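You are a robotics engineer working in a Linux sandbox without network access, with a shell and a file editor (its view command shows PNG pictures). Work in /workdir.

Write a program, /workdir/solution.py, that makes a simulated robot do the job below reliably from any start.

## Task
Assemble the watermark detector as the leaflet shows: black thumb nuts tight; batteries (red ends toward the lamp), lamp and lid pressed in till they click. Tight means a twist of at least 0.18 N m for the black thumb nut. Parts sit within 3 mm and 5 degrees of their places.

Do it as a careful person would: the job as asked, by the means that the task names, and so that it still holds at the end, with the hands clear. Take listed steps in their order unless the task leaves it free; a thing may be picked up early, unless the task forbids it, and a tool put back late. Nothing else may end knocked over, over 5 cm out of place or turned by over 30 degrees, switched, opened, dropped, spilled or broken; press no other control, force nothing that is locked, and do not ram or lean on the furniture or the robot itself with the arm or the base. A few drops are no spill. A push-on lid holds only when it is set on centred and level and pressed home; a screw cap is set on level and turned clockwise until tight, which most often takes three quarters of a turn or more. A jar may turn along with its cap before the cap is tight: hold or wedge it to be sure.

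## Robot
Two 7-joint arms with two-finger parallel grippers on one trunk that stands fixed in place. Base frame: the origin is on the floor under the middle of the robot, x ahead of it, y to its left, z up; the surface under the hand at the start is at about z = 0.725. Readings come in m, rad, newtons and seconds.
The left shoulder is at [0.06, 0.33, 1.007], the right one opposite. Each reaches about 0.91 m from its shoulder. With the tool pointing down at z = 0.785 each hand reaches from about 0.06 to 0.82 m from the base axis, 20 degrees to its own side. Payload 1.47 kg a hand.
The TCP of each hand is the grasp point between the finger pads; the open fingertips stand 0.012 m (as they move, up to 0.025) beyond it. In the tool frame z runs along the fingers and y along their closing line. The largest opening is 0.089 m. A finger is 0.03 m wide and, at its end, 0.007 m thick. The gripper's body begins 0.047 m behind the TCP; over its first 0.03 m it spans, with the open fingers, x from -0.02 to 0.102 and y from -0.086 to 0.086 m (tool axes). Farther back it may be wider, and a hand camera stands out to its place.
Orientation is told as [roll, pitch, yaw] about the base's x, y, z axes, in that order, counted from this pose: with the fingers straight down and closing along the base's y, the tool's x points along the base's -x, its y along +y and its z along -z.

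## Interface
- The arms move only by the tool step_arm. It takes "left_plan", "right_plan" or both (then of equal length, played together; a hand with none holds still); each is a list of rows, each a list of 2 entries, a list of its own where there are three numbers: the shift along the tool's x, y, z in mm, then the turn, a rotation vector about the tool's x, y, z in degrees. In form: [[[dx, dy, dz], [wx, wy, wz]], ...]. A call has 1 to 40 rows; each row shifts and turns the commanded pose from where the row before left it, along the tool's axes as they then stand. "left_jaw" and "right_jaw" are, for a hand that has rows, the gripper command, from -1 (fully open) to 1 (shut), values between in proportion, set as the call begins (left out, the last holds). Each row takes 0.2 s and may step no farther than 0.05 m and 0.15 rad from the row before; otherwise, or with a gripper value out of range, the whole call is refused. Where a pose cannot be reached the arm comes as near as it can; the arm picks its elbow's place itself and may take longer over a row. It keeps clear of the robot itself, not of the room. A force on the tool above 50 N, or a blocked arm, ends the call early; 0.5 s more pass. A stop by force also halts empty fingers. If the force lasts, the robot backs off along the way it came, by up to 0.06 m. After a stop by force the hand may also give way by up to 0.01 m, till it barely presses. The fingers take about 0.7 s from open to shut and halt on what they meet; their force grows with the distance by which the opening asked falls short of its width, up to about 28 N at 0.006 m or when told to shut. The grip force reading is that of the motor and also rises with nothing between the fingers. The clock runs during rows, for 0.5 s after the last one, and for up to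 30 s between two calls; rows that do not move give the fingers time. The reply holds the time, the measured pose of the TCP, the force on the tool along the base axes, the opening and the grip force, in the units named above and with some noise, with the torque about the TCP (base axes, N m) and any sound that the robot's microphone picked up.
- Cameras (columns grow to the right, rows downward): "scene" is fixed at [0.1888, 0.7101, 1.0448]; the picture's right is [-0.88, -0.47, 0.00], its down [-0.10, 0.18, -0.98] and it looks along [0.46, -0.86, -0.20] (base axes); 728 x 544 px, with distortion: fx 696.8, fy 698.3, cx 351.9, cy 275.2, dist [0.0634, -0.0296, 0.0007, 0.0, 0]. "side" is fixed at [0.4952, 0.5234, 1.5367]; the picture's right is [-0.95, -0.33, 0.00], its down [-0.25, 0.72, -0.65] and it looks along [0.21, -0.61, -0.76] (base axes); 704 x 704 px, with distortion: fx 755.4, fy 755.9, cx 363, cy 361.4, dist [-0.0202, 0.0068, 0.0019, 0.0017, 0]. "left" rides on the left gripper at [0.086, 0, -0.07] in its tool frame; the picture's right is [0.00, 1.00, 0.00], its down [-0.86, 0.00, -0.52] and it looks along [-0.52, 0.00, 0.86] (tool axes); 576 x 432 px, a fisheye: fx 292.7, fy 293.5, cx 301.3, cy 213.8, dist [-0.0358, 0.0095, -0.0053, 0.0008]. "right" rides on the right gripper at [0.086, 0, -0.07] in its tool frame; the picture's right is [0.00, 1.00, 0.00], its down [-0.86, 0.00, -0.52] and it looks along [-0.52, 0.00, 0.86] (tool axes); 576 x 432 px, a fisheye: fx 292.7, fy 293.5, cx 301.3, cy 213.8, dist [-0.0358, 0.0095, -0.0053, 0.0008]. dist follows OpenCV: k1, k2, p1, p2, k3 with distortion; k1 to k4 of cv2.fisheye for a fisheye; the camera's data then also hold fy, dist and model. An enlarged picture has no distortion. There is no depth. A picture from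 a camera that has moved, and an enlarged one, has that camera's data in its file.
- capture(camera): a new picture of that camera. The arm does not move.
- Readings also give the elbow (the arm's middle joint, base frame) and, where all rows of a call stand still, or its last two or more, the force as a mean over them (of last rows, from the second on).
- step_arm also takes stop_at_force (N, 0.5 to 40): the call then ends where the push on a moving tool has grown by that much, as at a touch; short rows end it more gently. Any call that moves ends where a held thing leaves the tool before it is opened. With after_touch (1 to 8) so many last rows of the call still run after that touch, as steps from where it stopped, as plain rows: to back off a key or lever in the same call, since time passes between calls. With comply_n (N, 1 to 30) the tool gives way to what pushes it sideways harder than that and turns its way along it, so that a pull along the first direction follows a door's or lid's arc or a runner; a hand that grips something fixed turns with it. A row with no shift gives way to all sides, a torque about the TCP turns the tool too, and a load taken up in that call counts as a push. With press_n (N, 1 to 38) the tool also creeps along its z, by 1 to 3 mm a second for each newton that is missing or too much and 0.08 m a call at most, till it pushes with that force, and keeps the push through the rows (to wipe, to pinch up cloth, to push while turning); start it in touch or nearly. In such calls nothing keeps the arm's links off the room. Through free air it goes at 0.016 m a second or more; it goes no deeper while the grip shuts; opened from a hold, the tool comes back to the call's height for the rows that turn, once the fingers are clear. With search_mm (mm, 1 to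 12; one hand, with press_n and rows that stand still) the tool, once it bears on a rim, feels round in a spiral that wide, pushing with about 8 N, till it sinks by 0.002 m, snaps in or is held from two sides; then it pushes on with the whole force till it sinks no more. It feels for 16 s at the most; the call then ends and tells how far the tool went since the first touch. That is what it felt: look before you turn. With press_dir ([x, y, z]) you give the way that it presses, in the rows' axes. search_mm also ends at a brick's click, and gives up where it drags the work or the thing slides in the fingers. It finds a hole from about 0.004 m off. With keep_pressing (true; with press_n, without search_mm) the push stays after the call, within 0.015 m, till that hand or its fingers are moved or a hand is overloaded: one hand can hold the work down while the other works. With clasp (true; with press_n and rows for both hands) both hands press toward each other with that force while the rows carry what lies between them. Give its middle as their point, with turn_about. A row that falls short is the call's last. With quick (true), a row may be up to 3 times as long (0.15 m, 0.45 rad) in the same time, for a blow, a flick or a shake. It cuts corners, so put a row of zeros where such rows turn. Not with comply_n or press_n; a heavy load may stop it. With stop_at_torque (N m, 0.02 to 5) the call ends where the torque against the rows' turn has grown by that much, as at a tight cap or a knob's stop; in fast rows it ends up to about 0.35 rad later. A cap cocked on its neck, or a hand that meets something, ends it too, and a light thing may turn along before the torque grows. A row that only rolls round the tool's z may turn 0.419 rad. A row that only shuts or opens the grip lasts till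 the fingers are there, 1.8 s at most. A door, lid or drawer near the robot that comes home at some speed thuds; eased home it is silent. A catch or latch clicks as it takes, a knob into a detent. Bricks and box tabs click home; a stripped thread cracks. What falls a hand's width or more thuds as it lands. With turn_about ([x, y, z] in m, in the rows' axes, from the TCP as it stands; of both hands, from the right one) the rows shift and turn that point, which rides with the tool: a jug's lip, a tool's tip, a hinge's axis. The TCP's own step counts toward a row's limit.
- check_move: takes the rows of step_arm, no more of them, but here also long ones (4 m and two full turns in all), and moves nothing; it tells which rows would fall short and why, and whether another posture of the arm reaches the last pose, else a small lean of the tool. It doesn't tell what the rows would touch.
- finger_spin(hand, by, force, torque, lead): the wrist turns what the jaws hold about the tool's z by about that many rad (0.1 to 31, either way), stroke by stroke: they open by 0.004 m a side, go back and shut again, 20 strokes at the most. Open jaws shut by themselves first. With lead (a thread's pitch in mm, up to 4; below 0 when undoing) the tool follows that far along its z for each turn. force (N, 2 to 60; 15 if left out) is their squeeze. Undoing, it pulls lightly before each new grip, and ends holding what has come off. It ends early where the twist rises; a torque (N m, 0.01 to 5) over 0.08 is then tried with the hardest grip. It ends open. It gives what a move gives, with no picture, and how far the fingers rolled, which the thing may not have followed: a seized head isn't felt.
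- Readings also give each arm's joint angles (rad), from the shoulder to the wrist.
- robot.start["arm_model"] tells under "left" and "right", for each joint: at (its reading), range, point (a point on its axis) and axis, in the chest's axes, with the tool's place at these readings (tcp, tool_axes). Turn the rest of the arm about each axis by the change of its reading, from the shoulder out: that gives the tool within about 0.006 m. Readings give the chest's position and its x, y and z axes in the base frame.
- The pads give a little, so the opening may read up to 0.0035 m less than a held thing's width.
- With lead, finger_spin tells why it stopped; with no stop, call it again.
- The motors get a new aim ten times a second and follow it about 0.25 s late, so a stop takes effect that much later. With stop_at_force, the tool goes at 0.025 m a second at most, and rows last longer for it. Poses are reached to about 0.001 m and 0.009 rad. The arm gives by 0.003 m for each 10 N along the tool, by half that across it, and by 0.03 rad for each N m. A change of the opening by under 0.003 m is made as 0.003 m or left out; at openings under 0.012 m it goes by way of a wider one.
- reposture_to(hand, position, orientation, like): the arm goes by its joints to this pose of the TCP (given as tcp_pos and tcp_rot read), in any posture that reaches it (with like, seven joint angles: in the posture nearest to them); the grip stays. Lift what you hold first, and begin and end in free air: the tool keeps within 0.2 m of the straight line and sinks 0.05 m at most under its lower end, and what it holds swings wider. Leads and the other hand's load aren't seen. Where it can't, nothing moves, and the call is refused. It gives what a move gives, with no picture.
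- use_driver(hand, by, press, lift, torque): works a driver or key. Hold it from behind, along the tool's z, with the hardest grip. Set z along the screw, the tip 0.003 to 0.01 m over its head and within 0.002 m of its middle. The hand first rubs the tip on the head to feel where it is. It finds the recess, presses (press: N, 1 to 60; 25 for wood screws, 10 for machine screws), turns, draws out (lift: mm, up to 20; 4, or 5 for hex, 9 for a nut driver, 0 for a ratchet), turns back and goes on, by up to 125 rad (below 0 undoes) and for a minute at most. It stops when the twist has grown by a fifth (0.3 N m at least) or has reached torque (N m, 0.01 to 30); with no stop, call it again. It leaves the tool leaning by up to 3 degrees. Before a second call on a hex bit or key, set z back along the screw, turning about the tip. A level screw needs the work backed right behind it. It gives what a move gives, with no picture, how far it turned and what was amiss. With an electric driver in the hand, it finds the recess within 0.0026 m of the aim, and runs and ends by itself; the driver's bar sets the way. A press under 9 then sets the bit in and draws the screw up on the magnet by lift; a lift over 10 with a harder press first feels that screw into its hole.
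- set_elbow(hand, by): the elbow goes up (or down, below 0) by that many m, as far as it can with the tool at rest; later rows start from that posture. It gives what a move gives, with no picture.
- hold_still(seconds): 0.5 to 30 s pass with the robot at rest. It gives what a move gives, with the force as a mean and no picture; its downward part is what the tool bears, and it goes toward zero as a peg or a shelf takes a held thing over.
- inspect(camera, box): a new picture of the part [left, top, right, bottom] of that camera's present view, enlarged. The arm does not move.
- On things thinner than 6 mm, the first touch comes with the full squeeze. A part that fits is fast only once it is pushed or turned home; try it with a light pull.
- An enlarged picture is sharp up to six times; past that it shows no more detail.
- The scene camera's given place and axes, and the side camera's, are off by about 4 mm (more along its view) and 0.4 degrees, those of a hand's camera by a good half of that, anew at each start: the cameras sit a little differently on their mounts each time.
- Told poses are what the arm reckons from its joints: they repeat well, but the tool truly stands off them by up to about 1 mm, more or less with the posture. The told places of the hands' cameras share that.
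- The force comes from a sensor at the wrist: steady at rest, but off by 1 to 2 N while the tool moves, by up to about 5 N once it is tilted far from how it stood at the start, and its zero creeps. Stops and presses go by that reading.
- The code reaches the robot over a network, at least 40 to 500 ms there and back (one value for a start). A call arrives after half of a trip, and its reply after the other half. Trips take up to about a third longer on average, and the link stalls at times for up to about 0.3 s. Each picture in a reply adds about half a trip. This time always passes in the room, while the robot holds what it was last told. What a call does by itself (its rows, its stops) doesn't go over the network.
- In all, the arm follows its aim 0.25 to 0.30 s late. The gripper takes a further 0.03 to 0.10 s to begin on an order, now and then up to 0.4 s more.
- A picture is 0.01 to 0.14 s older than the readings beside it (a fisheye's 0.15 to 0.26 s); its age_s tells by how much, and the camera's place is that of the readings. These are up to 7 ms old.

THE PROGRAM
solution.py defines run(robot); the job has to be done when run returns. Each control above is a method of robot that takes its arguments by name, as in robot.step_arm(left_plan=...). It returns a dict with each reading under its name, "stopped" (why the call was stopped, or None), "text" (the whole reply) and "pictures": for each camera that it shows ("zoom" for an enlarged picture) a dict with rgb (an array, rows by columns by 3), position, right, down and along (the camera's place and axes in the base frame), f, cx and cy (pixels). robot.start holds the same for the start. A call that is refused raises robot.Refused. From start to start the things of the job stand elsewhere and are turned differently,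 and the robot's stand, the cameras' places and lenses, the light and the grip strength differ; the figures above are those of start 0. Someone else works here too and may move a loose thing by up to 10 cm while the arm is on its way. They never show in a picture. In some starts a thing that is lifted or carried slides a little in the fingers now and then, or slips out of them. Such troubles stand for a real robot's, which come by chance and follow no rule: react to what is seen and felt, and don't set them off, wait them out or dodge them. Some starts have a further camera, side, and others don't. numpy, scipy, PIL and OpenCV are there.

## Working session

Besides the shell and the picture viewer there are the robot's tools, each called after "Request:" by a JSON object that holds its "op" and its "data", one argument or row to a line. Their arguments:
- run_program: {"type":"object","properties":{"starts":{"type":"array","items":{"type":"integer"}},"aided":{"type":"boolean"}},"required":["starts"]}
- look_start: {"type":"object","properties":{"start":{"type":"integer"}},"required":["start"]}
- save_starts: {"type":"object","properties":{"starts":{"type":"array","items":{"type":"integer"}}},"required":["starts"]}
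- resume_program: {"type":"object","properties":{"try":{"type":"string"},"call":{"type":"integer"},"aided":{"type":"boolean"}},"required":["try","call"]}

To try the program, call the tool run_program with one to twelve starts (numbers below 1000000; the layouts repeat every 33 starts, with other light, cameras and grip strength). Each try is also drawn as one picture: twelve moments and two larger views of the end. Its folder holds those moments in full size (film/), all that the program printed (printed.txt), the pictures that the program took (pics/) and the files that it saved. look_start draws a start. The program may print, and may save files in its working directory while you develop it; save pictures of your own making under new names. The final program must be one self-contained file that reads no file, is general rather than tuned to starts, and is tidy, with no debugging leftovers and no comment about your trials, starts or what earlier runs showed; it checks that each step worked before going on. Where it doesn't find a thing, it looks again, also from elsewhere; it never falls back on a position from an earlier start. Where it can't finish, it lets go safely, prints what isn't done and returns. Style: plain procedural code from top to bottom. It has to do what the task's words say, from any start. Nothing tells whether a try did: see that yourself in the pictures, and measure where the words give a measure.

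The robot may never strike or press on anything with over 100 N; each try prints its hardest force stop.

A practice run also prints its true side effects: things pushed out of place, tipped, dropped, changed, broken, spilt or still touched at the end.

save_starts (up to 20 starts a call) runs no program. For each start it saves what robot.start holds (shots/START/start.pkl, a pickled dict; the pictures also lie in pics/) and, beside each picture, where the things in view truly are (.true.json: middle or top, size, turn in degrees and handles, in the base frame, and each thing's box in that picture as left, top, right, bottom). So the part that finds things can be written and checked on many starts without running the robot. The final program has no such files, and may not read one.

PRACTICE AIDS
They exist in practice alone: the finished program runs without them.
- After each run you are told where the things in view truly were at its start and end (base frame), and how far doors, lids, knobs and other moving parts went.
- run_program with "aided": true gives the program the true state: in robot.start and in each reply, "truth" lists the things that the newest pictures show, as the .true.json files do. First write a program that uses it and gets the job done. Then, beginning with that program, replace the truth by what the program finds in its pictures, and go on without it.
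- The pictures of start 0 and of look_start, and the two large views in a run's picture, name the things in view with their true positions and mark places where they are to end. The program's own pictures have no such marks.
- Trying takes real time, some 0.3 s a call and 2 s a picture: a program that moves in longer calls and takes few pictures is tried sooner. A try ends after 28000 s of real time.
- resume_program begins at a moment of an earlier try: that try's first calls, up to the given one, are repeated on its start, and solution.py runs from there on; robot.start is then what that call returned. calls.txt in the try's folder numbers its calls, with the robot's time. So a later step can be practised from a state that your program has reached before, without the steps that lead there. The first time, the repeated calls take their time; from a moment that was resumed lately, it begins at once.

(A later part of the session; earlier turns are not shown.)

```bash
cd /workdir && cat src/f_find.py; cat src/x_debug.py; cat build.sh
```

```text
# ---------------------------------------------------------------- finding

OVERVIEW = [("left", 0.46, 0.2), ("left", 0.66, 0.16), ("right", 0.66, -0.22), ("right", 0.46, -0.26)]
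CLOSER_LOOKS = [("right", 0.45, -0.42), ("right", 0.7, -0.42), ("right", 0.7, -0.18), ("right", 0.45, -0.12),
                ("left", 0.45, 0.08), ("left", 0.7, 0.06), ("left", 0.72, 0.3), ("left", 0.45, 0.3)]
SURE = 0.45


def begin(robot):
    world.robot, world.reading, world.heard = robot, robot.start, []
    world.aim = {hand: tool(hand) for hand in HANDS}
    world.lens = {hand: robot.start["pictures"][hand] for hand in HANDS}
    world.camera_in_tool = {hand: inv(tool(hand)) @ camera_of(world.lens[hand]) for hand in HANDS}
    world.mount = {hand: np.eye(4) for hand in HANDS}
    world.base, world.held, world.active = None, None, HANDS[0]
    world.seatings, world.stands, world.loose, world.tint, world.last_seen = {}, [], [], {}, None
    world.bare, world.paper, world.covered = np.zeros((3, *np.round((MAP_HIGH - MAP_LOW) / MAP_STEP).astype(int)), bool)
    for hand in HANDS:
        view = make_view(world.lens[hand], tool(hand), opening(hand), np.eye(4))
        world.tint[hand] = view.table
        note_table(view)


def note_table(view):
    """Adds the view to the map of the bare table; the leaflets stand where that ends at white paper."""
    tint, shown = top_view(view, TABLE, MAP_LOW, MAP_HIGH - MAP_STEP / 2, MAP_STEP)
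    world.bare |= binary_opening(shown & (likeness(tint, COLOUR_INDEX["table"]) > 0.3))
    world.paper |= shown & (likeness(tint, COLOUR_INDEX["white"]) > 0.3)
    patches = label(binary_opening(world.bare | binary_erosion(world.covered, iterations=2), iterations=2))[0]
    table = patches == np.bincount(patches.ravel(), patches.ravel() > 0).argmax()
    ends = grey_closing(np.where(table.any(0), len(table) - table[::-1].argmax(0), 0), 7)
    papery = np.array([world.paper[end:end + 14, j].sum() > 2 and end > 0 for j, end in enumerate(ends)])
    papery = binary_opening(grey_closing(papery, 15), np.ones(15))
    world.leaflets = minimum_filter1d(np.where(papery, MAP_LOW[0] + (ends - 1) * MAP_STEP, 9.0), 7)


def missing(number):
    """The things, needed from this step on, whose place is not known."""
    things = [BASE] * (world.base is None) + [step.thing for step in STEPS[number:]]
    for part in world.loose:
        things.pop(next(k for k, thing in enumerate(things) if thing is part.thing))
    return things


def is_among(thing, things):
    return any(thing is other for other in things)


def recognise(thing, xy, view):
    """The best fit of the thing, lying in any of its ways, near xy: its pose and score."""
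    fits = [judge(thing, guess, view, (10, 10, 1.5, 0.3, 0.3, 10)) + (resting,) for resting in RESTINGS[thing.name]
            for guess in scan(thing, resting, xy, view, 12 * MM + 0.3 * thing.half.max())]
    if not fits:
        return None, 0.0
    T, score, resting = max(fits, key=lambda f: f[1] - abs(f[0][2, 3] - f[2][2, 3]) * 10)
    return pose((T[0, 3], T[1, 3], 0), heading(T @ inv(resting))) @ resting, score


def remember(thing, T):
    bodies = [(thing.solids, T)]
    if thing is BASE:
        world.base = T
    else:
        world.loose.append(SimpleNamespace(thing=thing, pose=T))
    if thing.name in STANDS and np.allclose(T[2], RESTINGS[thing.name][0][2]):
        bodies.append((STANDS[thing.name], T))
        world.stands.append(bodies[-1])
    world.covered |= maximum_filter(footprint(bodies), 11 if thing is BASE else 7)


def look_for(number, hand, x, y, height, tilt=31 * DEG):
    """Looks down on this part of the table for whatever is missing; each likely patch gets an enlarged picture."""
    use(hand)
    target = viewpoint(hand, np.array([x, y, TABLE]), height, 0.0, tilt)
    while (strain(hand, target) > 1 or leaflet_room(target) < 0.02) and target[0, 3] > 0.35:
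        target = shifted(target, (-0.02, 0, 0))
    travel(hand, target, WIDE_OPEN)
    view = look(hand)
    low, high = np.maximum(np.array([x, y]) - height, MAP_LOW), np.minimum(np.array([x, y]) + height, MAP_HIGH)
    for thing in {thing.name: thing for thing in missing(number)}.values():
        for xy in blobs(thing, view, low, high, 4):
            taken = [part.pose[:2, 3] for part in world.loose]
            taken += [] if world.base is None else [T[:2, 3] for _, T in assembly(number)[1:]]
            if not is_among(thing, missing(number)) or any(norm(xy - other) < 15 * MM for other in taken):
                continue
            T, score = recognise(thing, xy, look(hand, np.r_[xy, TABLE + 15 * MM], norm(thing.half) + 25 * MM))
            if score > SURE and all(norm(T[:2, 3] - other) > 13 * MM for other in taken):
                remember(thing, T)
    note_table(view)


def find(number, things):
    """Looks where something was last seen, then all over the table, until these things are found."""
    places = [place + (0.38,) for place in OVERVIEW] + [place + (0.28, 10 * DEG) for place in CLOSER_LOOKS]
    if world.last_seen is not None:
        x, y = world.last_seen[:2]
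        places.sort(key=lambda place: (place[3] < 0.3, np.hypot(place[1] - x, place[2] - y)))
        hand = "left" if y > 0 else "right"
        places = [(hand, x + 0.02, y, 0.28), (hand, x, y, 0.28, 0.0)] + places
    for place in places:
        if any(is_among(thing, missing(number)) for thing in things):
            look_for(number, *place)
    lacking = [thing.name for thing in things if is_among(thing, missing(number))]
    if lacking:
        raise Trouble("found no " + " and no ".join(lacking))


def fit_base(view, others):
    """Brings the base's pose up to date from a view of it."""
    guess = pose((world.base[0, 3], world.base[1, 3], TABLE), heading(world.base))
    T, share = fit(BASE, guess, view, others, (3, 3, 1, 0.03, 0.03, 2))
    if share < 0.6:
        T, share = max((T, share), fit(BASE, guess, view, others, (10, 10, 1, 0.03, 0.03, 6), (9, 6, 3, 1.6, 0.9, 0.6)),
                       key=lambda f: f[1])
    if share < 0.35:
        world.last_seen, world.base = world.base[:3, 3], None
        raise Trouble("the base is not where it was")
    world.base = T


def calibrate(hand):
    """Finds how the camera truly sits on the hand, from views of the base from several sides."""
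    middle = apply(world.base, UP * PLATE * MM)
    targets = viewpoints(hand, middle, 0.24)
    if len(targets) < 8:
        return
    use(hand)
    sights = []
    for target in targets[np.linspace(0, len(targets) - 1, 4).astype(int)][::1 if last_joint(hand) < 0 else -1]:
        travel(hand, target, WIDE_OPEN)
        view = look(hand, middle, 0.11)
        T, share = fit(BASE, world.base, view, [], (10, 10, 10, 3, 3, 3), (6, 3, 1.6, 0.9, 0.6, 0.6))
        if share > 0.5:
            sights.append((view.told, inv(view.camera) @ T))
    if len(sights) < 4:
        world.last_seen, world.base = middle, None
        raise Trouble("the base is not where it was")

    def misses(x):
        base, scale = pose((x[6], x[7], TABLE), x[8]), np.repeat([0.4 * MM, 0.003], 3)
        rows = [untwist(inv(base) @ told @ twist(x[:6]) @ seen) / scale for told, seen in sights]
        return np.concatenate(rows + [x[:6] / np.repeat([4 * MM, 0.005], 3)])

    x = least_squares(misses, np.r_[np.zeros(6), world.base[:2, 3], heading(world.base)], loss="soft_l1", x_scale=MM).x
    world.mount[hand], world.base = twist(x[:6]), pose((x[6], x[7], TABLE), x[8])


import pickle
np.set_printoptions(precision=2, suppress=True, linewidth=200)
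SHOWN = [0]


def log(*a):
    print(f"[{world.reading['clock']:.0f}]", *[np.round(x, 4) if isinstance(x, float) else x for x in a])


def show(name, view, items, score, others=()):
    im = (255 * (view.rgb[..., ::-1] / 255) ** 0.7).astype(np.uint8).copy()
    for th, T in items:
        seen = outline(th, T, view, [o for o in others if o[0] is not th.solids or norm(o[1] - T) > 1e-6] + [view.hand])
        if seen.count < 3:
            continue
        _, _, off, found, px = find_edges(view, seen, 0.6 * MM)
        for a, o, f in zip(pixels(view, seen.place), off, found):
            cv2.circle(im, (int(a[0] * 16), int(a[1] * 16)), 16, (0, 255, 0) if f and abs(o) < max(.35 * MM, .8 * px) else (0, 0, 255), -1, cv2.LINE_AA, 4)
    SHOWN[0] += 1
    name = f"v{SHOWN[0]:03d}_{name}"
    cv2.imwrite(name + ".jpg", im)
    pickle.dump(dict(pic=view.lens, tool=view.tool, gap=2 * (view.hand[0][2].centre[1] * -1 - 0.0035), mount=inv(view.told) @ view.camera, tint=view.table,
                     items=[(th.name, T) for th, T in items]), open(name + ".pkl", "wb"))
    log(name, [th.name for th, _ in items], np.round(score, 2))


def from_truth(robot):
    things = {t.name: t for t in (STAMP, BLOCK, FRAME, NUT, FILTER, LAMP, BATTERY, LID)}
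    for t in robot.start["truth"]:
        if t["name"] == BASE.name:
            world.base = pose((*t["centre"][:2], TABLE), t["yaw"] * DEG)
        if t["name"] in things:
            th = things[t["name"]]
            T = pose((*t["centre"][:2], 0), t["yaw"] * DEG) @ USUAL_REST[th.name]
            h = th.half / MM
            world.loose.append(SimpleNamespace(thing=th, pose=T, bulk=[box((-h[0], h[0]), (-h[1], h[1]), (-30, h[2]), "white")]))


def sounds():
    return [l for l in world.reading["text"].split("\n") if not l.startswith(("left_", "right_", "clock", "chest"))]


def peek(point, radius=0.05):
    pic = world.robot.start["pictures"].get("scene") or world.robot.capture(camera="scene")["pictures"]["scene"]
    c = apply(inv(camera_of(pic)), point)
    u, v = pic["f"] * c[0] / c[2] + pic["cx"], pic["f"] * c[1] / c[2] + pic["cy"]
    h = int(max(30, pic["f"] * radius / c[2]))
    u, v = int(np.clip(u, h, 728 - h)), int(np.clip(v, h, 544 - h))
    z = world.robot.inspect(camera="scene", box=[u - h, v - h, u + h, v + h])["pictures"]["zoom"]
    SHOWN[0] += 1
    cv2.imwrite(f"v{SHOWN[0]:03d}_peek.jpg", z["rgb"][..., ::-1])


def inhand(hand, thing, held):
    view = look(hand, (tool(hand) @ held)[:3, 3], 0.05)
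    T, share = max((fit(thing, shifted(tool(hand) @ held, UP * dz), view, [], (3, 3, 3, 3, 3, 3)) for dz in (0, -0.003, 0.003)), key=lambda f: f[1])
    show("inhand", view, [(thing, T)], share)
    log("  tool", tool(hand)[:3, 3] * 1000, "part", T[:3, 3] * 1000, "in tool", (inv(tool(hand)) @ T)[:3, 3] * 1000, "expected", held[:3, 3] * 1000, opening(hand), world.reading[hand + "_contact_force"])
    peek(T[:3, 3])


class Counting:
    def __init__(self, robot, n=0):
        self.r, self.n, self.start, self.Refused = robot, n, robot.start, robot.Refused

    def __getattr__(self, name):
        def call(**kw):
            self.n += 1
            return getattr(self.r, name)(**kw)
        return call


ALL = {t.name: t for t in (BASE, STAMP, BLOCK, FRAME, NUT, FILTER, LAMP, BATTERY, LID)}


def freeze(x):
    if isinstance(x, Solid):
        return ("solid", tuple(x))
    if isinstance(x, SimpleNamespace):
        return ("thing", x.name) if hasattr(x, "edges") else ("ns", freeze(vars(x)))
    if isinstance(x, dict):
        return {k: freeze(v) for k, v in x.items()}
    if isinstance(x, list):
        return [freeze(v) for v in x]
    if isinstance(x, tuple):
        return ("tuple", [freeze(v) for v in x])
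    return x


def thaw(x):
    if isinstance(x, dict):
        return {k: thaw(v) for k, v in x.items()}
    if isinstance(x, list):
        return [thaw(v) for v in x]
    if isinstance(x, tuple):
        k, v = x
        return Solid(*v) if k == "solid" else ALL[v] if k == "thing" else SimpleNamespace(**thaw(v)) if k == "ns" else tuple(thaw(v))
    return x


def checkpoint(name, **extra):
    d = {k: v for k, v in vars(world).items() if k not in ("robot", "seatings")}
    pickle.dump(freeze(dict(world=d, extra=extra, n=world.robot.n)), open(f"cp_{name}.pk", "wb"))
    log("CHECKPOINT", name, "call", world.robot.n)


def restore(robot, path):
    d = thaw(pickle.load(open("/workdir/runs/" + path, "rb")))
    vars(world).update(d["world"])
    world.robot, world.seatings = Counting(robot, d["n"]), {}
    return SimpleNamespace(**d["extra"])


def rep(hand, *a):
    r = world.reading
    log(*a, np.array(r[hand + "_tcp_pos"]) * 1000, r[hand + "_tcp_rot"], r[hand + "_contact_force"], r[hand + "_torque"], r[hand + "_finger_gap"], [x for x in sounds() if "joints allow" not in x])


def after(hand, number):
    step = STEPS[number]
    view = look(hand, apply(world.base, np.array(step.seat) * MM), 0.07)
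    world.base, share = fit(BASE, at_height(world.base, TABLE), view, assembly(number + 1)[1:], (3, 3, 0.1, 0.03, 0.03, 2))
    T, s2 = max((fit(step.thing, shifted(world.base @ seat_of(step), UP * dz), view, assembly(number), (0.3, 0.3, 3, 2, 2, 2)) for dz in (0, 0.003, 0.006)), key=lambda f: f[1])
    show("after", view, [(BASE, world.base), (step.thing, T)], (share, s2), assembly(number) + [(step.thing.solids, T)])
    log("  sits", untwist(inv(world.base @ seat_of(step)) @ T) * np.repeat([1000, 57.3], 3))


def fetch(number):
    step = STEPS[number]
    ways = [(direct_way(number, p, p.pose, world.base), p) for p in world.loose if p.thing is step.thing]
    way, part = min([w for w in ways if w[0]], key=lambda w: w[0].cost)
    log("STEP", step.thing.name, way.hand, way.cost, way.width, untwist(way.grip)[:3] * 1000)
    held = pick(way, part)
    world.loose[:] = [p for p in world.loose if p is not part]
    return way, held


#!/bin/bash
cd /workdir; cat src/[a-h]_*.py src/x_debug.py ${1:-exp.py} > solution.py; python3 -m py_compile solution.py
```

```bash
cd /workdir && cat src_ctx2/f_job.py; echo ------; cat exp.py; echo ------; cat exp2.py; echo -----; cat exp3.py; echo ----; cat t2.py; cat dev.py
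```

```text
# ---------------------------------------------------------------- the job

def begin(robot):
    world.robot, world.reading = robot, robot.start
    world.aim = {hand: tool(hand) for hand in HANDS}
    world.lens = {hand: robot.start["pictures"][hand] for hand in HANDS}
    world.camera_in_tool = {hand: inv(tool(hand)) @ camera_of(world.lens[hand]) for hand in HANDS}
    world.mount = {hand: np.eye(4) for hand in HANDS}
    world.tint = {hand: make_view(world.lens[hand], tool(hand), WIDE_OPEN, np.eye(4)).table for hand in HANDS}
    world.seatings, world.leaflets, world.stands, world.loose = {}, [], [], []


def viewpoint(hand, point, distance, roll):
    """The tool pose, fingers down, from which the camera looks straight at the point."""
    T = rolled(hand, point + UP * 0.1, -UP, roll)
    return shifted(T, point - apply(T @ world.camera_in_tool[hand], UP * distance))


def calibrate(hand):
    """Finds how the camera truly sits on the hand, from views of the base from several sides."""
    use(hand)
    middle = apply(world.base, UP * PLATE * MM)
    targets = np.array([viewpoint(hand, middle, 0.24, roll) for roll in np.arange(-2.6, 2.61, 0.2)])
    targets = targets[np.isfinite(strain(hand, targets)) & (clearance(targets, WIDE_OPEN, world.leaflets) > 0.02)]
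    if len(targets) < 8:
        return False
    targets = targets[np.linspace(0, len(targets) - 1, 4).astype(int)]
    if roll_of(hand, world.aim[hand]) > 0:
        targets = targets[::-1]
    sights = []
    for target in targets:
        travel(hand, target, WIDE_OPEN)
        view = look(hand, middle, 0.11)
        T, share = fit(BASE, world.base, view, [], (10, 10, 10, 3, 3, 3), (6, 3, 1.6, 0.9, 0.6, 0.6))
        show("cal", view, [(BASE, T)], share)
        if share > 0.5:
            sights.append((view.told, inv(view.camera) @ T))
    if len(sights) < 3:
        return False

    def misses(x):
        base = pose((x[6], x[7], TABLE), x[8])
        rows = [untwist(inv(base) @ told @ twist(x[:6]) @ seen) / np.repeat([0.4 * MM, 0.003], 3) for told, seen in sights]
        return np.concatenate(rows + [x[:6] / np.repeat([4 * MM, 0.005], 3)])

    x = least_squares(misses, np.r_[np.zeros(6), world.base[:2, 3], heading(world.base)], loss="soft_l1", x_scale=MM).x
    world.mount[hand], world.base = twist(x[:6]), pose((x[6], x[7], TABLE), x[8])
    log("mount", hand, x[:6] * 1000, "res", misses(x)[:-6].reshape(-1, 6))
    return True


def pick(way, part):
    hand, thing = way.hand, part.thing
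    use(hand)
    travel(hand, shifted(part.pose @ way.grip, UP * 0.05), min(way.width + 30 * MM, WIDE_OPEN))
    view = look(hand, part.pose[:3, 3], norm(thing.half) + 15 * MM)
    part.pose, score = judge(thing, part.pose, view, (10, 10, 0.2, 0.3, 0.3, 10))
    show("pick", view, [(thing, part.pose)], score)
    target = part.pose @ way.grip
    move(hand, shifted(target, UP * 0.03), gap=way.width + 12 * MM, settle=1)
    if move(hand, shifted(target, UP * MM), 0.005, stop_at_force=6, settle=1):
        raise Trouble(f"the fingers met something on the way down to the {thing.name}")
    home_in(hand, target, 0.7 * MM, 3)
    play(hand, [], 0.0, settle=1)
    held = inv(tool(hand)) @ part.pose
    log("gap", opening(hand), way.width)
    if abs(opening(hand) - way.width + MM) > 3 * MM:
        raise Trouble(f"the fingers did not close on the {thing.name}")
    usual = inv(way.grip)
    along = untwist(held @ way.grip)
    held = twist(along * [1, 0, 1, 0, 1, 0]) @ usual
    move(hand, shifted(world.aim[hand], UP * 0.02), 0.007)
    return held


def measure(hand, number, held):
    """Sees the held part and the base in one picture; gives the part's pose in the tool frame."""
    step = STEPS[number]
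    T = tool(hand) @ held
    view = look(hand, (T[:3, 3] + apply(world.base, np.array(step.seat) * MM)) / 2, 0.065)
    world.base, share = fit(BASE, at_height(world.base, TABLE), view, assembly(number)[1:] + [(step.thing.solids, T)],
                            (3, 3, 0.1, 0.03, 0.03, 2))
    T2, share2 = fit(step.thing, T, view, assembly(number), (2, 1, 0.3, 0.5, 1, 0.5), axes=tool(hand)[:3, :3])
    show("place", view, [(BASE, world.base), (step.thing, T2)], (share, share2), assembly(number)[1:] + [(step.thing.solids, T2)])
    log("  base", world.base[:3, 3] * 1000, heading(world.base) / DEG, "in hand moved", untwist(inv(tool(hand)) @ T2 @ inv(held)) * np.repeat([1000, 57.3], 3))
    return inv(tool(hand)) @ T2


def seat_error(hand, held, seat):
    return untwist(inv(world.base @ seat_of_plain(seat)) @ tool(hand) @ held @ inv(seat) @ seat_of_plain(seat)) * np.repeat([1000, 57.3], 3)


def seat_of_plain(seat):
    return pose(seat[:3, 3])


def place(way, number, held):
    hand, step = way.hand, STEPS[number]

    def above(height):
        return shifted(world.base @ way.seat @ inv(held), UP * height * MM)

    travel(hand, above(step.rim + 14))
    held = measure(hand, number, held)
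    move(hand, above(step.rim + 3), 0.005, settle=2)
    held = measure(hand, number, held)
    home_in(hand, above(step.rim + 2.5))
    log("  over", seat_error(hand, held, way.seat))
    stopped = move(hand, shifted(world.aim[hand], -UP * (step.rim + 4) * MM), 0.002, stop_at_force=5, settle=1)
    log("  down", stopped, seat_error(hand, held, way.seat), world.reading[hand + "_contact_force"])
    return held


------
def run(robot):
    robot = Counting(robot)
    begin(robot)
    from_truth(robot)
    for hand in HANDS:
        calibrate(hand)
    for number in range(5):
        step = STEPS[number]
        way, held = fetch(number)
        held = place(way, number, held)
        hand = way.hand
        if step.thing is NUT:
            checkpoint(f"nut{number}", way=way, held=held)
            world.reading = robot.finger_spin(hand=hand, by=31.0, lead=1.0, torque=0.05)
            world.aim[hand] = tool(hand)
            rep(hand)
            play(hand, [], 0.045, settle=2)
            after(hand, number)
            checkpoint(f"spun{number}", way=way, held=held)
            if number == 4:
                return
        play(hand, [], letting_go(way.width), settle=2)
        move(hand, shifted(world.aim[hand], UP * 0.05), 0.015, settle=2)
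        after(hand, number)
------
def last_joint(hand):
    return world.reading[hand + "_joint angles"][6] * (1 if hand == "right" else -1)


def screw(hand, by, step, **options):
    count = int(abs(by) / step) + 1
    lead = max(by, 0) / (2 * np.pi) * MM
    return play(hand, [world.aim[hand] @ twist(np.array([0, 0, lead, 0, 0, by]) * (i + 1) / count) for i in range(count)], **options)


def regrip(hand, to):
    play(hand, [], 0.036, settle=1)
    screw(hand, to - last_joint(hand), 0.41)
    play(hand, [], 0.0, settle=1)


def tighten(hand):
    for k in range(6):
        regrip(hand, -2.3 if k == 0 or turned > 1.0 else last_joint(hand) - 0.8)
        before, z = last_joint(hand), world.aim[hand][2, 3]
        move(hand, shifted(world.aim[hand], -UP * 1.5 * MM))
        rep(hand, "pressed")
        stopped = screw(hand, 2.3 - before, 0.2, stop_at_torque=0.28)
        turned = last_joint(hand) - before
        rep(hand, "turned", turned)
        move(hand, at_height(world.aim[hand], z - turned / 6.28 * MM))
        if stopped and turned < 0.6:
            break
    play(hand, [], 0.04, settle=1)
    move(hand, shifted(world.aim[hand], UP * 0.05), 0.015, settle=2)


def to_nut(hand, number, height):
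    target = rolled(hand, apply(world.base, np.array(STEPS[number].seat) * MM) + UP * (21.8 + height) * MM, -UP, -2.3)
    travel(hand, shifted(target, UP * 0.03), 0.04)
    move(hand, target, 0.005, stop_at_force=5, settle=1)
    home_in(hand, target, 0.5 * MM, 3)


def run(robot):
    x = restore(robot, "015_start24/cp_spun4.pk")
    hand = x.way.hand
    tighten(hand)
    after(hand, 4)
    to_nut(hand, 3, 0.5)
    tighten(hand)
    after(hand, 3)
    to_nut(hand, 4, -1)
    tighten(hand)
    after(hand, 4)
    r = robot.capture(camera=hand); world.robot.n += 1
    log([t for t in r.get("truth", []) if "nut" in t["name"] or "frame" in t["name"]])
    peek(apply(world.base, [0.06, 0, 0.06]))
    checkpoint("tight")
    for number in range(5, 10):
        step = STEPS[number]
        way, held = fetch(number)
        held = place(way, number, held)
        hand = way.hand
        rep(hand, "placed")
        peek(apply(world.base, np.array(step.seat) * MM))
        checkpoint(f"placed{number}", way=way, held=held)
        if step.clicks and step.thing is not BATTERY:
            play(hand, [], settle=10, press_n=20)
            rep(hand, "pressed", seat_error(hand, held, way.seat))
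        play(hand, [], letting_go(way.width), settle=2)
        move(hand, shifted(world.aim[hand], UP * 0.04), 0.015, settle=2)
        after(hand, number)
        if step.thing is BATTERY:
            top = apply(world.base, np.array(step.seat) * MM) + UP * 7 * MM
            target = world.aim[hand].copy()
            target[:3, 3] = top + UP * 24.4 * MM
            move(hand, shifted(target, UP * 0.012), gap=0.0, settle=3)
            move(hand, shifted(target, -UP * 0.003), 0.002, stop_at_force=3, settle=1)
            rep(hand, "touch", (tool(hand)[2, 3] - target[2, 3]) * 1000)
            for f in (8, 16, 25):
                play(hand, [], settle=6, press_n=f)
                rep(hand, "pressed", f, (tool(hand)[2, 3] - target[2, 3]) * 1000)
            move(hand, shifted(world.aim[hand], UP * 0.04), 0.015, settle=2, gap=0.06)
            after(hand, number)
    peek(apply(world.base, [0.0, 0, 0.04]), 0.1)
-----
def run(robot):
    x = restore(robot, "018_start24/cp_placed6.pk")
    hand = x.way.hand
    play(hand, [], settle=10, press_n=20)
    rep(hand, "pressed")
    play(hand, [], settle=2)
    rep(hand, "still")
    move(hand, shifted(world.aim[hand], UP * 6 * MM), settle=2)
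    rep(hand, "eased", world.aim[hand][:3, 3] * 1000)
    play(hand, [], letting_go(x.way.width), settle=2)
    rise(hand, 0.04)
    rep(hand, "risen", world.aim[hand][:3, 3] * 1000)
    for number in range(7, 10):
        step = STEPS[number]
        way, held = fetch(number)
        hand = way.hand
        def above(height):
            return shifted(world.base @ way.seat @ inv(held), UP * height * MM)
        if number == 8:
            spot = shifted(tool(hand), [-0.06, -0.06, 0])
            travel(hand, spot)
            spot = shifted(spot, UP * (TABLE + 0.007 - (spot @ held)[2, 3]))
            move(hand, shifted(spot, UP * 0.004), 0.005, settle=1)
            move(hand, shifted(spot, -UP * 0.002), 0.002, stop_at_force=3, settle=1)
            rep(hand, "on table")
            T = tool(hand) @ held
            play(hand, [], letting_go(way.width), settle=2)
            rise(hand, 0.04)
            for k in range(3):
                view = look(hand, T[:3, 3], 0.05)
                T2, sc = judge(BATTERY, pose(T[:3, 3], heading(T)), view)
                show("staged", view, [(BATTERY, T2)], sc)
                log(T[:3, 3] * 1000, T2[:3, 3] * 1000)
                world.reading = robot.hold_still(seconds=4); world.robot.n += 1
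            part = SimpleNamespace(thing=BATTERY, pose=at_height(T2, TABLE + 0.007))
            way = direct_way(number, part, part.pose, world.base)
            held = pick(way, part)
        travel(hand, above(step.rim + 14))
        held = measure(hand, number, held)
        move(hand, above(step.rim + 3), 0.005, settle=2)
        held = measure(hand, number, held)
        home_in(hand, above(step.rim + 2.5))
        log("  over", seat_error(hand, held, way.seat))
        stopped = move(hand, shifted(world.aim[hand], -UP * (step.rim + 4) * MM), 0.002, stop_at_force=4, settle=1)
        rep(hand, "down", stopped, seat_error(hand, held, way.seat))
        peek(apply(world.base, np.array(step.seat) * MM))
        checkpoint(f"placed{number}", way=way, held=held)
        if step.thing is LID:
            play(hand, [], settle=10, press_n=20)
            rep(hand, "pressed", seat_error(hand, held, way.seat))
            move(hand, shifted(world.aim[hand], UP * 5 * MM), settle=2)
        play(hand, [], letting_go(way.width), settle=2)
        rep(hand, "let go")
        rise(hand, 0.04)
        after(hand, number)
        if step.thing is BATTERY:
            top = apply(world.base, np.array(step.seat) * MM) + UP * 7 * MM
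            target = world.aim[hand].copy()
            target[:3, 3] = top + UP * 24.4 * MM
            move(hand, shifted(target, UP * 0.012), gap=0.0, settle=3)
            move(hand, shifted(target, -UP * 0.003), 0.002, stop_at_force=3, settle=1)
            rep(hand, "touch", (tool(hand)[2, 3] - target[2, 3]) * 1000)
            for f in (8, 16, 25):
                play(hand, [], settle=6, press_n=f)
                rep(hand, "pressed", f, (tool(hand)[2, 3] - target[2, 3]) * 1000)
            rise(hand, 0.045)
            play(hand, [], 0.06, settle=1)
            after(hand, number)
    peek(apply(world.base, [0.0, 0, 0.04]), 0.1)
----
import sys,pickle,time,glob
exec(''.join(open(f).read() for f in sorted(glob.glob('/workdir/src/[a-f]_*.py'))))
from tab import truth
ALL={t.name:t for t in (BASE,STAMP,BLOCK,FRAME,NUT,FILTER,LAMP,BATTERY,LID)}
def setup(s):
    d=pickle.load(open(f'shots/{s}/start.pkl','rb')); cache=getattr(world,'seatings',{}); begin(SimpleNamespace(start=d)); world.seatings=cache
    for f in glob.glob(f'runs/020_start{s+33}/survey.pkl'):
        for v in pickle.load(open(f,'rb')): note_table(make_view(v['pic'],v['tool'],0.0888,np.eye(4),v['tint']))
    for t in truth(s):
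        if t['name'] in ALL: remember(ALL[t['name']],pose((*t['centre'][:2],0),t['yaw']*DEG)@RESTINGS[t['name']][0])
    note_table(make_view(d['pictures']['left'],tool('left'),0.0888,np.eye(4)))
def picture():
    im=np.stack([world.bare*120,(room_map(surroundings()+assembly(0))>0)*200,world.paper*150],-1).astype(np.uint8)
    for j,x in enumerate(world.leaflets):
        if x<1.09: im[int((x-MAP_LOW[0])/MAP_STEP),j]=255
    im[footprint(assembly(0))]=(255,0,255)
    return im[::-1,::-1]
if __name__=='__main__':
  ims=[]
  for s in map(int,sys.argv[1:]):
    setup(s); t0=time.time(); o=f'{s} {outlook(0,world.base[None])[0]:.1f}'
    for _ in range(2):
        w=better_place(0)
        if not w: break
        o+=f' SLIDE {w.hand[0]}{w.cost:.1f} {np.round((w.goal-world.base)[:2,3]*1000)} {wrap(heading(w.goal)-heading(world.base))/DEG:.0f}'; world.base=w.goal
    ims.append(picture()); o+=f' {time.time()-t0:.0f}s'
    for n,step in enumerate(STEPS):
        w=choose(n)
        o+=' '+step.thing.name.split()[-1][:2]+':'+('--' if w is None else f'{w.hand[0] if w.goal is None else w.hand[0].upper()}{w.cost:.1f}')
        if w: world.loose[:]=[p for p in world.loose if p is not w.part]
    print(o,f'{time.time()-t0:.0f}s',flush=True)
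  print([len(v.cost) for v in world.seatings.values()])
  while len(ims)%6: ims.append(ims[0]*0)
  cv2.imwrite('/tmp/m.png',np.vstack([np.hstack(ims[i:i+6]) for i in range(0,len(ims),6)]))
import glob,pickle,json,time
exec(''.join(open(f).read() for f in sorted(glob.glob('/workdir/src/[abc]_*.py'))))
R0=np.diag([-1.,1.,-1.])
def toolpose(p,rpy):
    T=pose(p,rpy[2],rpy[1],rpy[0]); T[:3,:3]=T[:3,:3]@R0; return T
THINGS=[BASE,STAMP,BLOCK,FRAME,NUT,FILTER,LAMP,BATTERY,LID]
def draw(view,items,others=[],gamma=0.7):
    im=(255*(view.rgb[...,::-1]/255)**gamma).astype(np.uint8).copy()
    for th,T in items:
        seen=outline(th,T,view,others+[view.hand])
        if seen.count<3: continue
        _,_,off,found,px=find_edges(view,seen,0.6*MM)
        for a,o,f in zip(pixels(view,seen.place),off,found): cv2.circle(im,(int(a[0]*16),int(a[1]*16)),16,(0,255,0) if f and abs(o)<max(.35*MM,.8*px) else (0,0,255),-1,cv2.LINE_AA,4)
    return im
def montage(ims,cols,out='/tmp/m.png',sc=1):
    H=max(i.shape[0] for i in ims);W=max(i.shape[1] for i in ims)
    M=np.zeros(((len(ims)+cols-1)//cols*H,cols*W,3),np.uint8)
    for k,i in enumerate(ims): M[k//cols*H:k//cols*H+i.shape[0],k%cols*W:k%cols*W+i.shape[1]]=i
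    cv2.imwrite(out,cv2.resize(M,None,fx=sc,fy=sc,interpolation=cv2.INTER_AREA))
```

View /workdir/start0/pics/000_side.png

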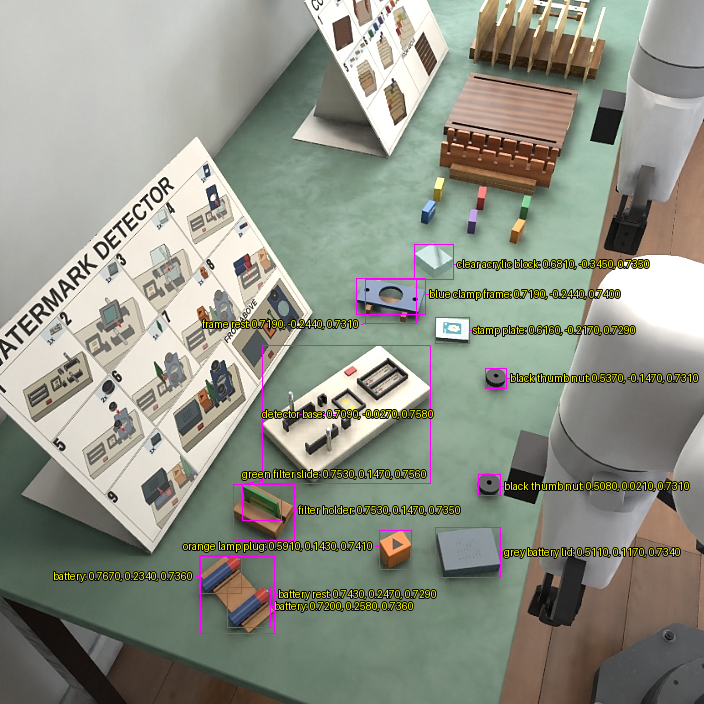

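```bash
cd /workdir && ls runs; for d in 016 017 018; do echo == $d; cut -c1-230 runs/${d}_start24/printed.txt | grep -v "^\[.*v0" | head -40; done
```

```text
003_start0
004_start0
005_start0
006_start0
007_start16
008_start16
009_start16
010_start24
011_start24
012_start24
013_start24
014_start24
015_start24
016_start24
017_start24
018_start24
019_start24
020_start33
020_start34
020_start35
020_start36
020_start37
020_start38
020_start39
020_start40
020_start41
020_start42
020_start43
020_start44
== 016
[366] back [505.7 132.3 807.4] [0.003, 0.0, -1.423] [0.3, 0.1, 0.1] [-0.04, 0.06, 0.01] 0.026 []
[372] fwd -1.965 [506.1 133.  806.8] [0.002, 0.0, 0.866] [-2.2, 2.5, 9.4] [0.09, 0.14, 0.04] 0.026 []
[378] back [505.9 132.3 805.9] [0.001, -0.002, -1.447] [-4.2, 1.0, 9.8] [-0.13, -0.06, 0.03] 0.026 []
[379] fwd 1.559 [505.6 132.6 805.9] [0.002, -0.004, -1.583] [0.9, 0.2, -0.8] [-0.07, 0.07, 0.0] 0.0256 ['stopped in row 3 (left hand): the torque grew by the amount asked; the commanded pose is now the measured one']
[380] inch 1.468 [505.6 132.6 805.8] [0.002, -0.005, -1.684] [-6.4, 1.8, 13.7] [0.02, 0.16, 0.13] 0.0256 []
[382] inch 1.382 [505.6 132.6 805.8] [0.002, -0.007, -1.78] [-5.1, 1.7, 11.7] [0.07, 0.07, 0.12] 0.0256 []
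[383] inch 1.292 [505.6 132.6 805.8] [0.002, -0.007, -1.883] [-5.3, 2.1, 11.8] [0.04, 0.11, 0.13] 0.0256 []
[384] inch 1.21 [505.5 132.6 805.8] [0.004, -0.003, -1.981] [-7.0, 3.0, 12.3] [0.04, 0.1, 0.13] 0.0256 []
[386] inch 1.119 [505.5 132.7 805.8] [0.003, -0.005, -2.082] [-7.1, 3.4, 12.6] [0.02, 0.08, 0.15] 0.0256 []
[387] inch 1.031 [505.5 132.7 805.8] [0.004, -0.005, -2.18] [-6.9, 3.2, 12.7] [0.08, 0.07, 0.14] 0.0256 []
[388] inch 0.942 [505.5 132.7 805.7] [0.005, -0.005, -2.281] [-6.6, 3.1, 12.1] [0.06, 0.1, 0.15] 0.0256 []
[390] inch 0.855 [505.5 132.8 805.7] [0.005, -0.005, -2.379] [-6.4, 3.4, 12.5] [0.09, 0.08, 0.15] 0.0256 []
[391] inch 0.766 [505.5 132.8 805.7] [0.005, -0.005, -2.48] [-5.7, 2.7, 10.4] [0.03, 0.05, 0.17] 0.0256 []
[392] inch 0.677 [505.6 132.8 805.6] [0.007, -0.004, -2.578] [-6.9, 3.3, 12.3] [0.06, 0.02, 0.16] 0.0256 []
[394] rest [505.6 132.8 805.6] [0.007, -0.004, -2.578] [-6.7, 3.3, 12.0] [0.06, 0.04, 0.16] 0.0256 []
[396] open [505.6 132.8 805.6] [0.007, -0.004, -2.578] [0.0, 0.1, 0.0] [-0.02, 0.0, 0.01] 0.0395 []
[398]   sits [ 0.11  0.05  1.04 -0.17  1.22  0.02]
[398]   sits [ 0.21 -0.06  1.06 -0.75  1.18  0.01]
[398] CHECKPOINT tight4 call 194
== 017
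[366] back [505.9 132.4 807.3] [0.004, 0.0, -1.021] [0.8, 0.5, 0.0] [-0.05, 0.09, 0.04] 0.0256 []
[367] inch 0.4 [505.7 132.3 807.2] [0.002, 0.002, -1.424] [0.8, 0.3, -0.1] [0.04, 0.04, -0.02] 0.0256 []
[368] inch 0.8 [505.4 132.3 807.1] [0.001, 0.002, -1.818] [0.0, 0.0, -0.1] [0.03, 0.01, -0.02] 0.0256 []
[370] inch 1.2 [505.2 132.4 807.1] [0.002, 0.004, -2.22] [-0.5, 0.4, 0.0] [-0.01, -0.02, 0.03] 0.0256 []
[371] inch 1.6 [505.1 132.6 807. ] [0.002, 0.003, -2.622] [-2.7, 0.0, 0.5] [-0.03, 0.0, 0.04] 0.0256 []
[372] inch 2.0 [505.1 132.6 807.2] [-0.002, 0.002, -3.02] [-2.0, 1.6, 1.1] [-0.17, -0.04, 0.03] 0.0256 []
[373] inch 2.4 [504.9 133.1 807.2] [0.001, 0.002, 2.862] [-1.5, 2.2, 0.9] [-0.04, 0.03, 0.04] 0.0256 []
[374] inch 2.8 [505.1 133.3 807.1] [0.0, 0.002, 2.459] [-0.7, 2.3, 0.0] [-0.02, -0.06, -0.01] 0.0256 []
[376] inch 3.2 [505.3 133.4 807. ] [0.002, 0.002, 2.065] [-2.2, 2.7, 2.9] [0.0, 0.05, 0.01] 0.0256 []
[377] inch 3.6 [505.5 133.4 806.8] [0.002, 0.0, 1.658] [-2.6, 3.0, 3.2] [0.02, -0.02, 0.02] 0.0256 []
[378] inch 4.0 [505.7 133.4 806.7] [0.0, 0.0, 1.264] [-2.5, 2.7, 2.5] [-0.01, 0.04, 0.03] 0.0256 []
[379] inch 4.4 [505.9 133.2 806.7] [0.002, 0.0, 0.86] [-0.4, 3.5, 2.1] [0.04, 0.07, 0.02] 0.0256 []
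[380] inch 4.8 [506.  133.1 806.6] [0.002, -0.002, 0.461] [2.3, 1.7, 1.8] [0.04, 0.08, 0.0] 0.0256 []
[386] back [505.9 132.2 806.3] [0.0, -0.002, -1.039] [-1.0, -0.2, 0.5] [0.0, 0.02, -0.01] 0.026 []
[387] inch 5.2 [505.6 132.1 806.2] [0.0, 0.0, -1.438] [-0.3, 0.1, 0.1] [0.03, -0.01, -0.03] 0.0256 []
[388] inch 5.6 [505.3 132.  806. ] [0.0, 0.0, -1.839] [0.6, -0.3, 0.2] [-0.04, 0.04, 0.06] 0.0256 []
[389] inch 6.0 [505.1 132.1 806. ] [0.0, 0.0, -2.242] [-1.6, 0.4, 1.3] [0.0, -0.02, 0.01] 0.0256 []
[390] inch 6.4 [505.  132.3 805.9] [0.0, 0.0, -2.642] [-2.7, 0.7, 0.8] [-0.05, -0.03, 0.05] 0.0256 []
[391] inch 6.8 [505.1 132.9 805.7] [0.0, 0.002, -3.042] [0.1, 0.6, 0.0] [-0.02, 0.05, 0.05] 0.0256 []
[392] inch 7.2 [505.4 133.  805.6] [-0.002, 0.002, 2.845] [-1.4, 2.0, 0.4] [-0.02, -0.01, 0.09] 0.0256 []
[394] inch 7.6 [505.6 133.1 805.6] [0.0, 0.0, 2.44] [-0.8, 1.5, 2.2] [-0.01, 0.06, 0.09] 0.0256 []
[395] inch 8.0 [505.9 133.  805.7] [-0.002, 0.004, 2.042] [-1.8, 2.3, 3.5] [0.03, 0.03, 0.12] 0.0256 []
[396] inch 8.4 [506.  133.  805.7] [-0.004, 0.002, 1.646] [1.8, 2.2, 2.0] [-0.06, -0.01, 0.08] 0.0256 []
[397] inch 8.8 [506.2 133.  805.7] [-0.004, -0.002, 1.244] [1.9, 2.5, 2.0] [-0.15, -0.1, 0.14] 0.0256 []
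[398] inch 9.2 [506.3 132.9 805.7] [-0.005, -0.005, 0.843] [2.1, 2.0, 2.0] [-0.15, -0.11, 0.16] 0.0256 []
[400] inch 9.6 [506.1 132.8 805.7] [-0.003, -0.004, 0.441] [2.3, 2.7, 2.1] [-0.2, -0.14, 0.11] 0.0256 []
[406] back [505.8 132.7 806. ] [0.0, -0.002, -1.045] [0.7, 0.6, 2.3] [-0.06, 0.26, 0.0] 0.0256 []
[407] inch 10.0 [505.8 132.8 805.5] [0.001, -0.001, -1.445] [0.3, 0.6, 3.2] [0.01, 0.0, 0.06] 0.0256 []
[408] inch 10.4 [505.8 132.8 805.5] [0.004, 0.002, -1.854] [0.0, 0.7, 3.1] [0.01, 0.01, 0.06] 0.0256 []
[409] inch 10.8 [505.9 132.8 805.4] [0.003, 0.005, -2.252] [1.6, 1.5, 1.9] [-0.22, -0.15, 0.1] 0.0256 []
[411] inch 11.2 [506.  132.8 805.4] [0.003, 0.005, -2.649] [2.6, 2.2, 3.4] [-0.06, 0.01, 0.1] 0.0256 []
[412] inch 11.6 [506.  132.7 805.3] [0.0, 0.003, -3.049] [0.4, 1.6, 3.8] [0.11, -0.1, 0.1] 0.0256 []
[413] inch 12.0 [505.7 132.7 805.3] [-0.002, 0.005, 2.831] [1.0, 1.5, 3.1] [-0.03, -0.02, 0.08] 0.0256 []
[414] inch 12.4 [506.1 132.6 805.1] [0.001, 0.004, 2.436] [1.3, 1.5, 2.8] [-0.13, -0.08, 0.13] 0.026 []
[415] inch 12.8 [506.  132.4 805.1] [0.0, 0.003, 2.033] [0.9, 1.7, 4.1] [-0.04, 0.02, 0.1] 0.026 []
[416] inch 13.2 [505.7 132.9 805.2] [-0.003, -0.002, 1.636] [-0.5, 2.3, 4.5] [0.01, -0.13, 0.15] 0.026 []
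[418] inch 13.6 [506.3 132.9 805.2] [-0.004, -0.007, 1.239] [1.3, 2.8, 3.4] [-0.01, -0.05, 0.29] 0.0264 []
[419] inch 14.0 [506.7 132.7 805.3] [0.0, -0.005, 0.841] [1.6, 2.0, 4.9] [-0.08, -0.08, 0.37] 0.026 []
[421] open [506.6 132.7 805.3] [0.0, -0.005, 0.841] [0.1, 0.0, 0.0] [0.0, 0.02, 0.01] 0.0401 []
[423]   sits [-0.12 -0.1   0.76  0.36 -0.83 -0.  ]
== 018
[367] pressed [505.7 132.5 807.5] [0.0, 0.003, -1.12] [-1.4, 0.6, 4.5] [0.0, 0.09, 0.03] 0.026 []
[372] turned 3.793 [505.5 132.8 806.8] [-0.002, -0.002, 0.972] [-0.6, 1.0, 3.4] [0.0, -0.02, -0.01] 0.026 []
[379] pressed [505.4 132.8 807.5] [0.003, 0.002, -1.101] [-1.0, 0.4, 4.0] [-0.02, 0.11, 0.02] 0.0256 []
[384] turned 2.932 [505.3 132.9 806.9] [-0.004, -0.002, 1.904] [0.6, 0.2, 0.5] [-0.01, 0.02, -0.19] 0.0256 ['stopped in row 18 (left hand): the torque grew by the amount asked; the commanded pose is now the measured one']
[391] pressed [505.1 132.9 809.6] [0.002, 0.0, -1.047] [-1.3, 0.0, 2.7] [-0.01, 0.08, 0.01] 0.026 []
[392] turned 0.218 [505.1 132.4 809.2] [0.0, -0.002, -1.298] [0.2, 1.7, -0.2] [-0.07, 0.09, -0.17] 0.0256 ['stopped in row 3 (left hand): the torque grew by the amount asked; the commanded pose is now the measured one']
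[396]   sits [-0.04  0.12 -0.41 -0.34 -0.22  0.06]
[408] pressed [529.9  62.7 809.4] [0.0, 0.0, -0.864] [-0.6, 0.2, 2.3] [-0.02, 0.06, 0.01] 0.026 []
[414] turned 4.149 [529.6  64.  808.9] [0.002, -0.002, 0.858] [-0.7, 3.1, 3.5] [0.0, 0.04, 0.13] 0.0256 []
[421] pressed [529.9  62.3 809.2] [0.0, -0.002, -1.239] [-2.7, -0.5, 2.6] [0.04, -0.02, -0.02] 0.0256 []
[426] turned 1.677 [530.   62.3 808.8] [0.0, 0.002, -3.103] [0.5, -0.2, 0.3] [-0.05, 0.04, -0.06] 0.0256 ['stopped in row 11 (left hand): the torque grew by the amount asked; the commanded pose is now the measured one']
[432] pressed [529.9  62.1 809.1] [0.002, -0.003, -1.04] [-3.2, 0.1, 4.9] [0.1, 0.03, 0.03] 0.026 []
[433] turned 0.029 [530.4  61.5 808.9] [0.0, -0.004, -1.08] [0.3, -0.9, 0.0] [0.01, -0.01, -0.08] 0.0264 ['stopped in row 2 (left hand): the torque grew by the amount asked; the commanded pose is now the measured one']
[437]   sits [-0.04  0.11  0.83 -1.01 -0.38  0.08]
[447] pressed [506.2 132.1 808.8] [-0.002, 0.002, -0.761] [-3.9, -1.2, 4.4] [0.07, -0.04, -0.01] 0.0256 []
[448] turned 0.059 [507.1 133.2 808.3] [-0.002, 0.002, -0.824] [-1.0, 0.2, 0.2] [0.16, -0.16, -0.14] 0.0256 ['stopped in row 2 (left hand): the torque grew by the amount asked; the commanded pose is now the measured one']
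[453]   sits [-0.02  0.1  -0.53 -0.55  0.18 -0.06]
[453] [{'name': 'blue clamp frame', 'centre': [0.517, 0.098, 0.778], 'size': [0.048, 0.094, 0.006], 'yaw': 16.0, 'tilt': 0, 'foot_top_z': [0.775, 0.781]}, {'name': 'black thumb nut', 'centre': [0.527, 0.062, 0.787], 'size': [0.026
[453] CHECKPOINT tight call 230
[453] STEP green filter slide left 0.8465 0.004 [ 0.    0.   32.55]
[469] gap 0.004 0.004
[474]   base [457.08  81.67 724.97] 15.9511 in hand moved [-0.87 -0.23 -0.02 -0.   -0.   -0.01]
[476]   base [457.2   81.62 724.94] 15.8399 in hand moved [-0.51 -0.6   0.02 -0.11  0.03  0.2 ]
[484]   over [-0.33  0.8  18.48 -0.02 -0.06  0.09]
[487]   down False [-0.16 -0.14 -0.12 -0.13 -0.06  0.09] [-0.2, -0.1, 2.3]
[487] placed [479.3  86.1 800.9] [-0.003, 0.002, 1.852] [-0.2, -0.1, 2.3] [0.0, 0.03, 0.01] 0.004 []
[487] CHECKPOINT placed5 call 251
[490]   sits [-0.09 -0.01 -0.02 -0.08 -0.3  -0.02]
[490] STEP orange lamp plug left 0.0756 0.03 [-0.    0.   27.67]
[503] gap 0.03 0.03
[515]   base [458.    81.11 725.15] 15.677 in hand moved [-2.44  0.07 -0.09  0.07  0.15 -0.04]
[517]   base [457.68  81.16 725.14] 15.7708 in hand moved [ 0.52 -0.07 -0.05  0.05  0.31 -0.05]
[524]   over [-0.34  0.24  8.46  0.18  0.24 -0.1 ]
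[525]   down True [ 0.28 -0.14  0.96  0.18  0.24  0.01] [0.5, -0.5, 0.0]
[525] placed [455.1  80.2 792.3] [0.005, -0.005, 0.274] [0.5, -0.5, 0.0] [0.0, 0.0, 0.03] 0.03 ["stopped in row 6 (left hand): the force on the tool changed by as much as was asked; the commanded pose now lies on the row's line, a
[525] CHECKPOINT placed6 call 274
[529] pressed [ 0.6  -0.33 -0.35  0.01  0.36  0.07] [455.5  80.2 791. ] [0.002, -0.003, 0.275] [-7.9, 5.5, 19.7] [0.05, 0.21, 0.1] 0.03 ['heard: snap']
[533]   sits [-0.06 -0.13  0.74  0.78 -0.14 -0.43]
[533] STEP battery left 0.4001 0.05 [ 0.    1.55 22.75]
[544] clock: 543.8
```

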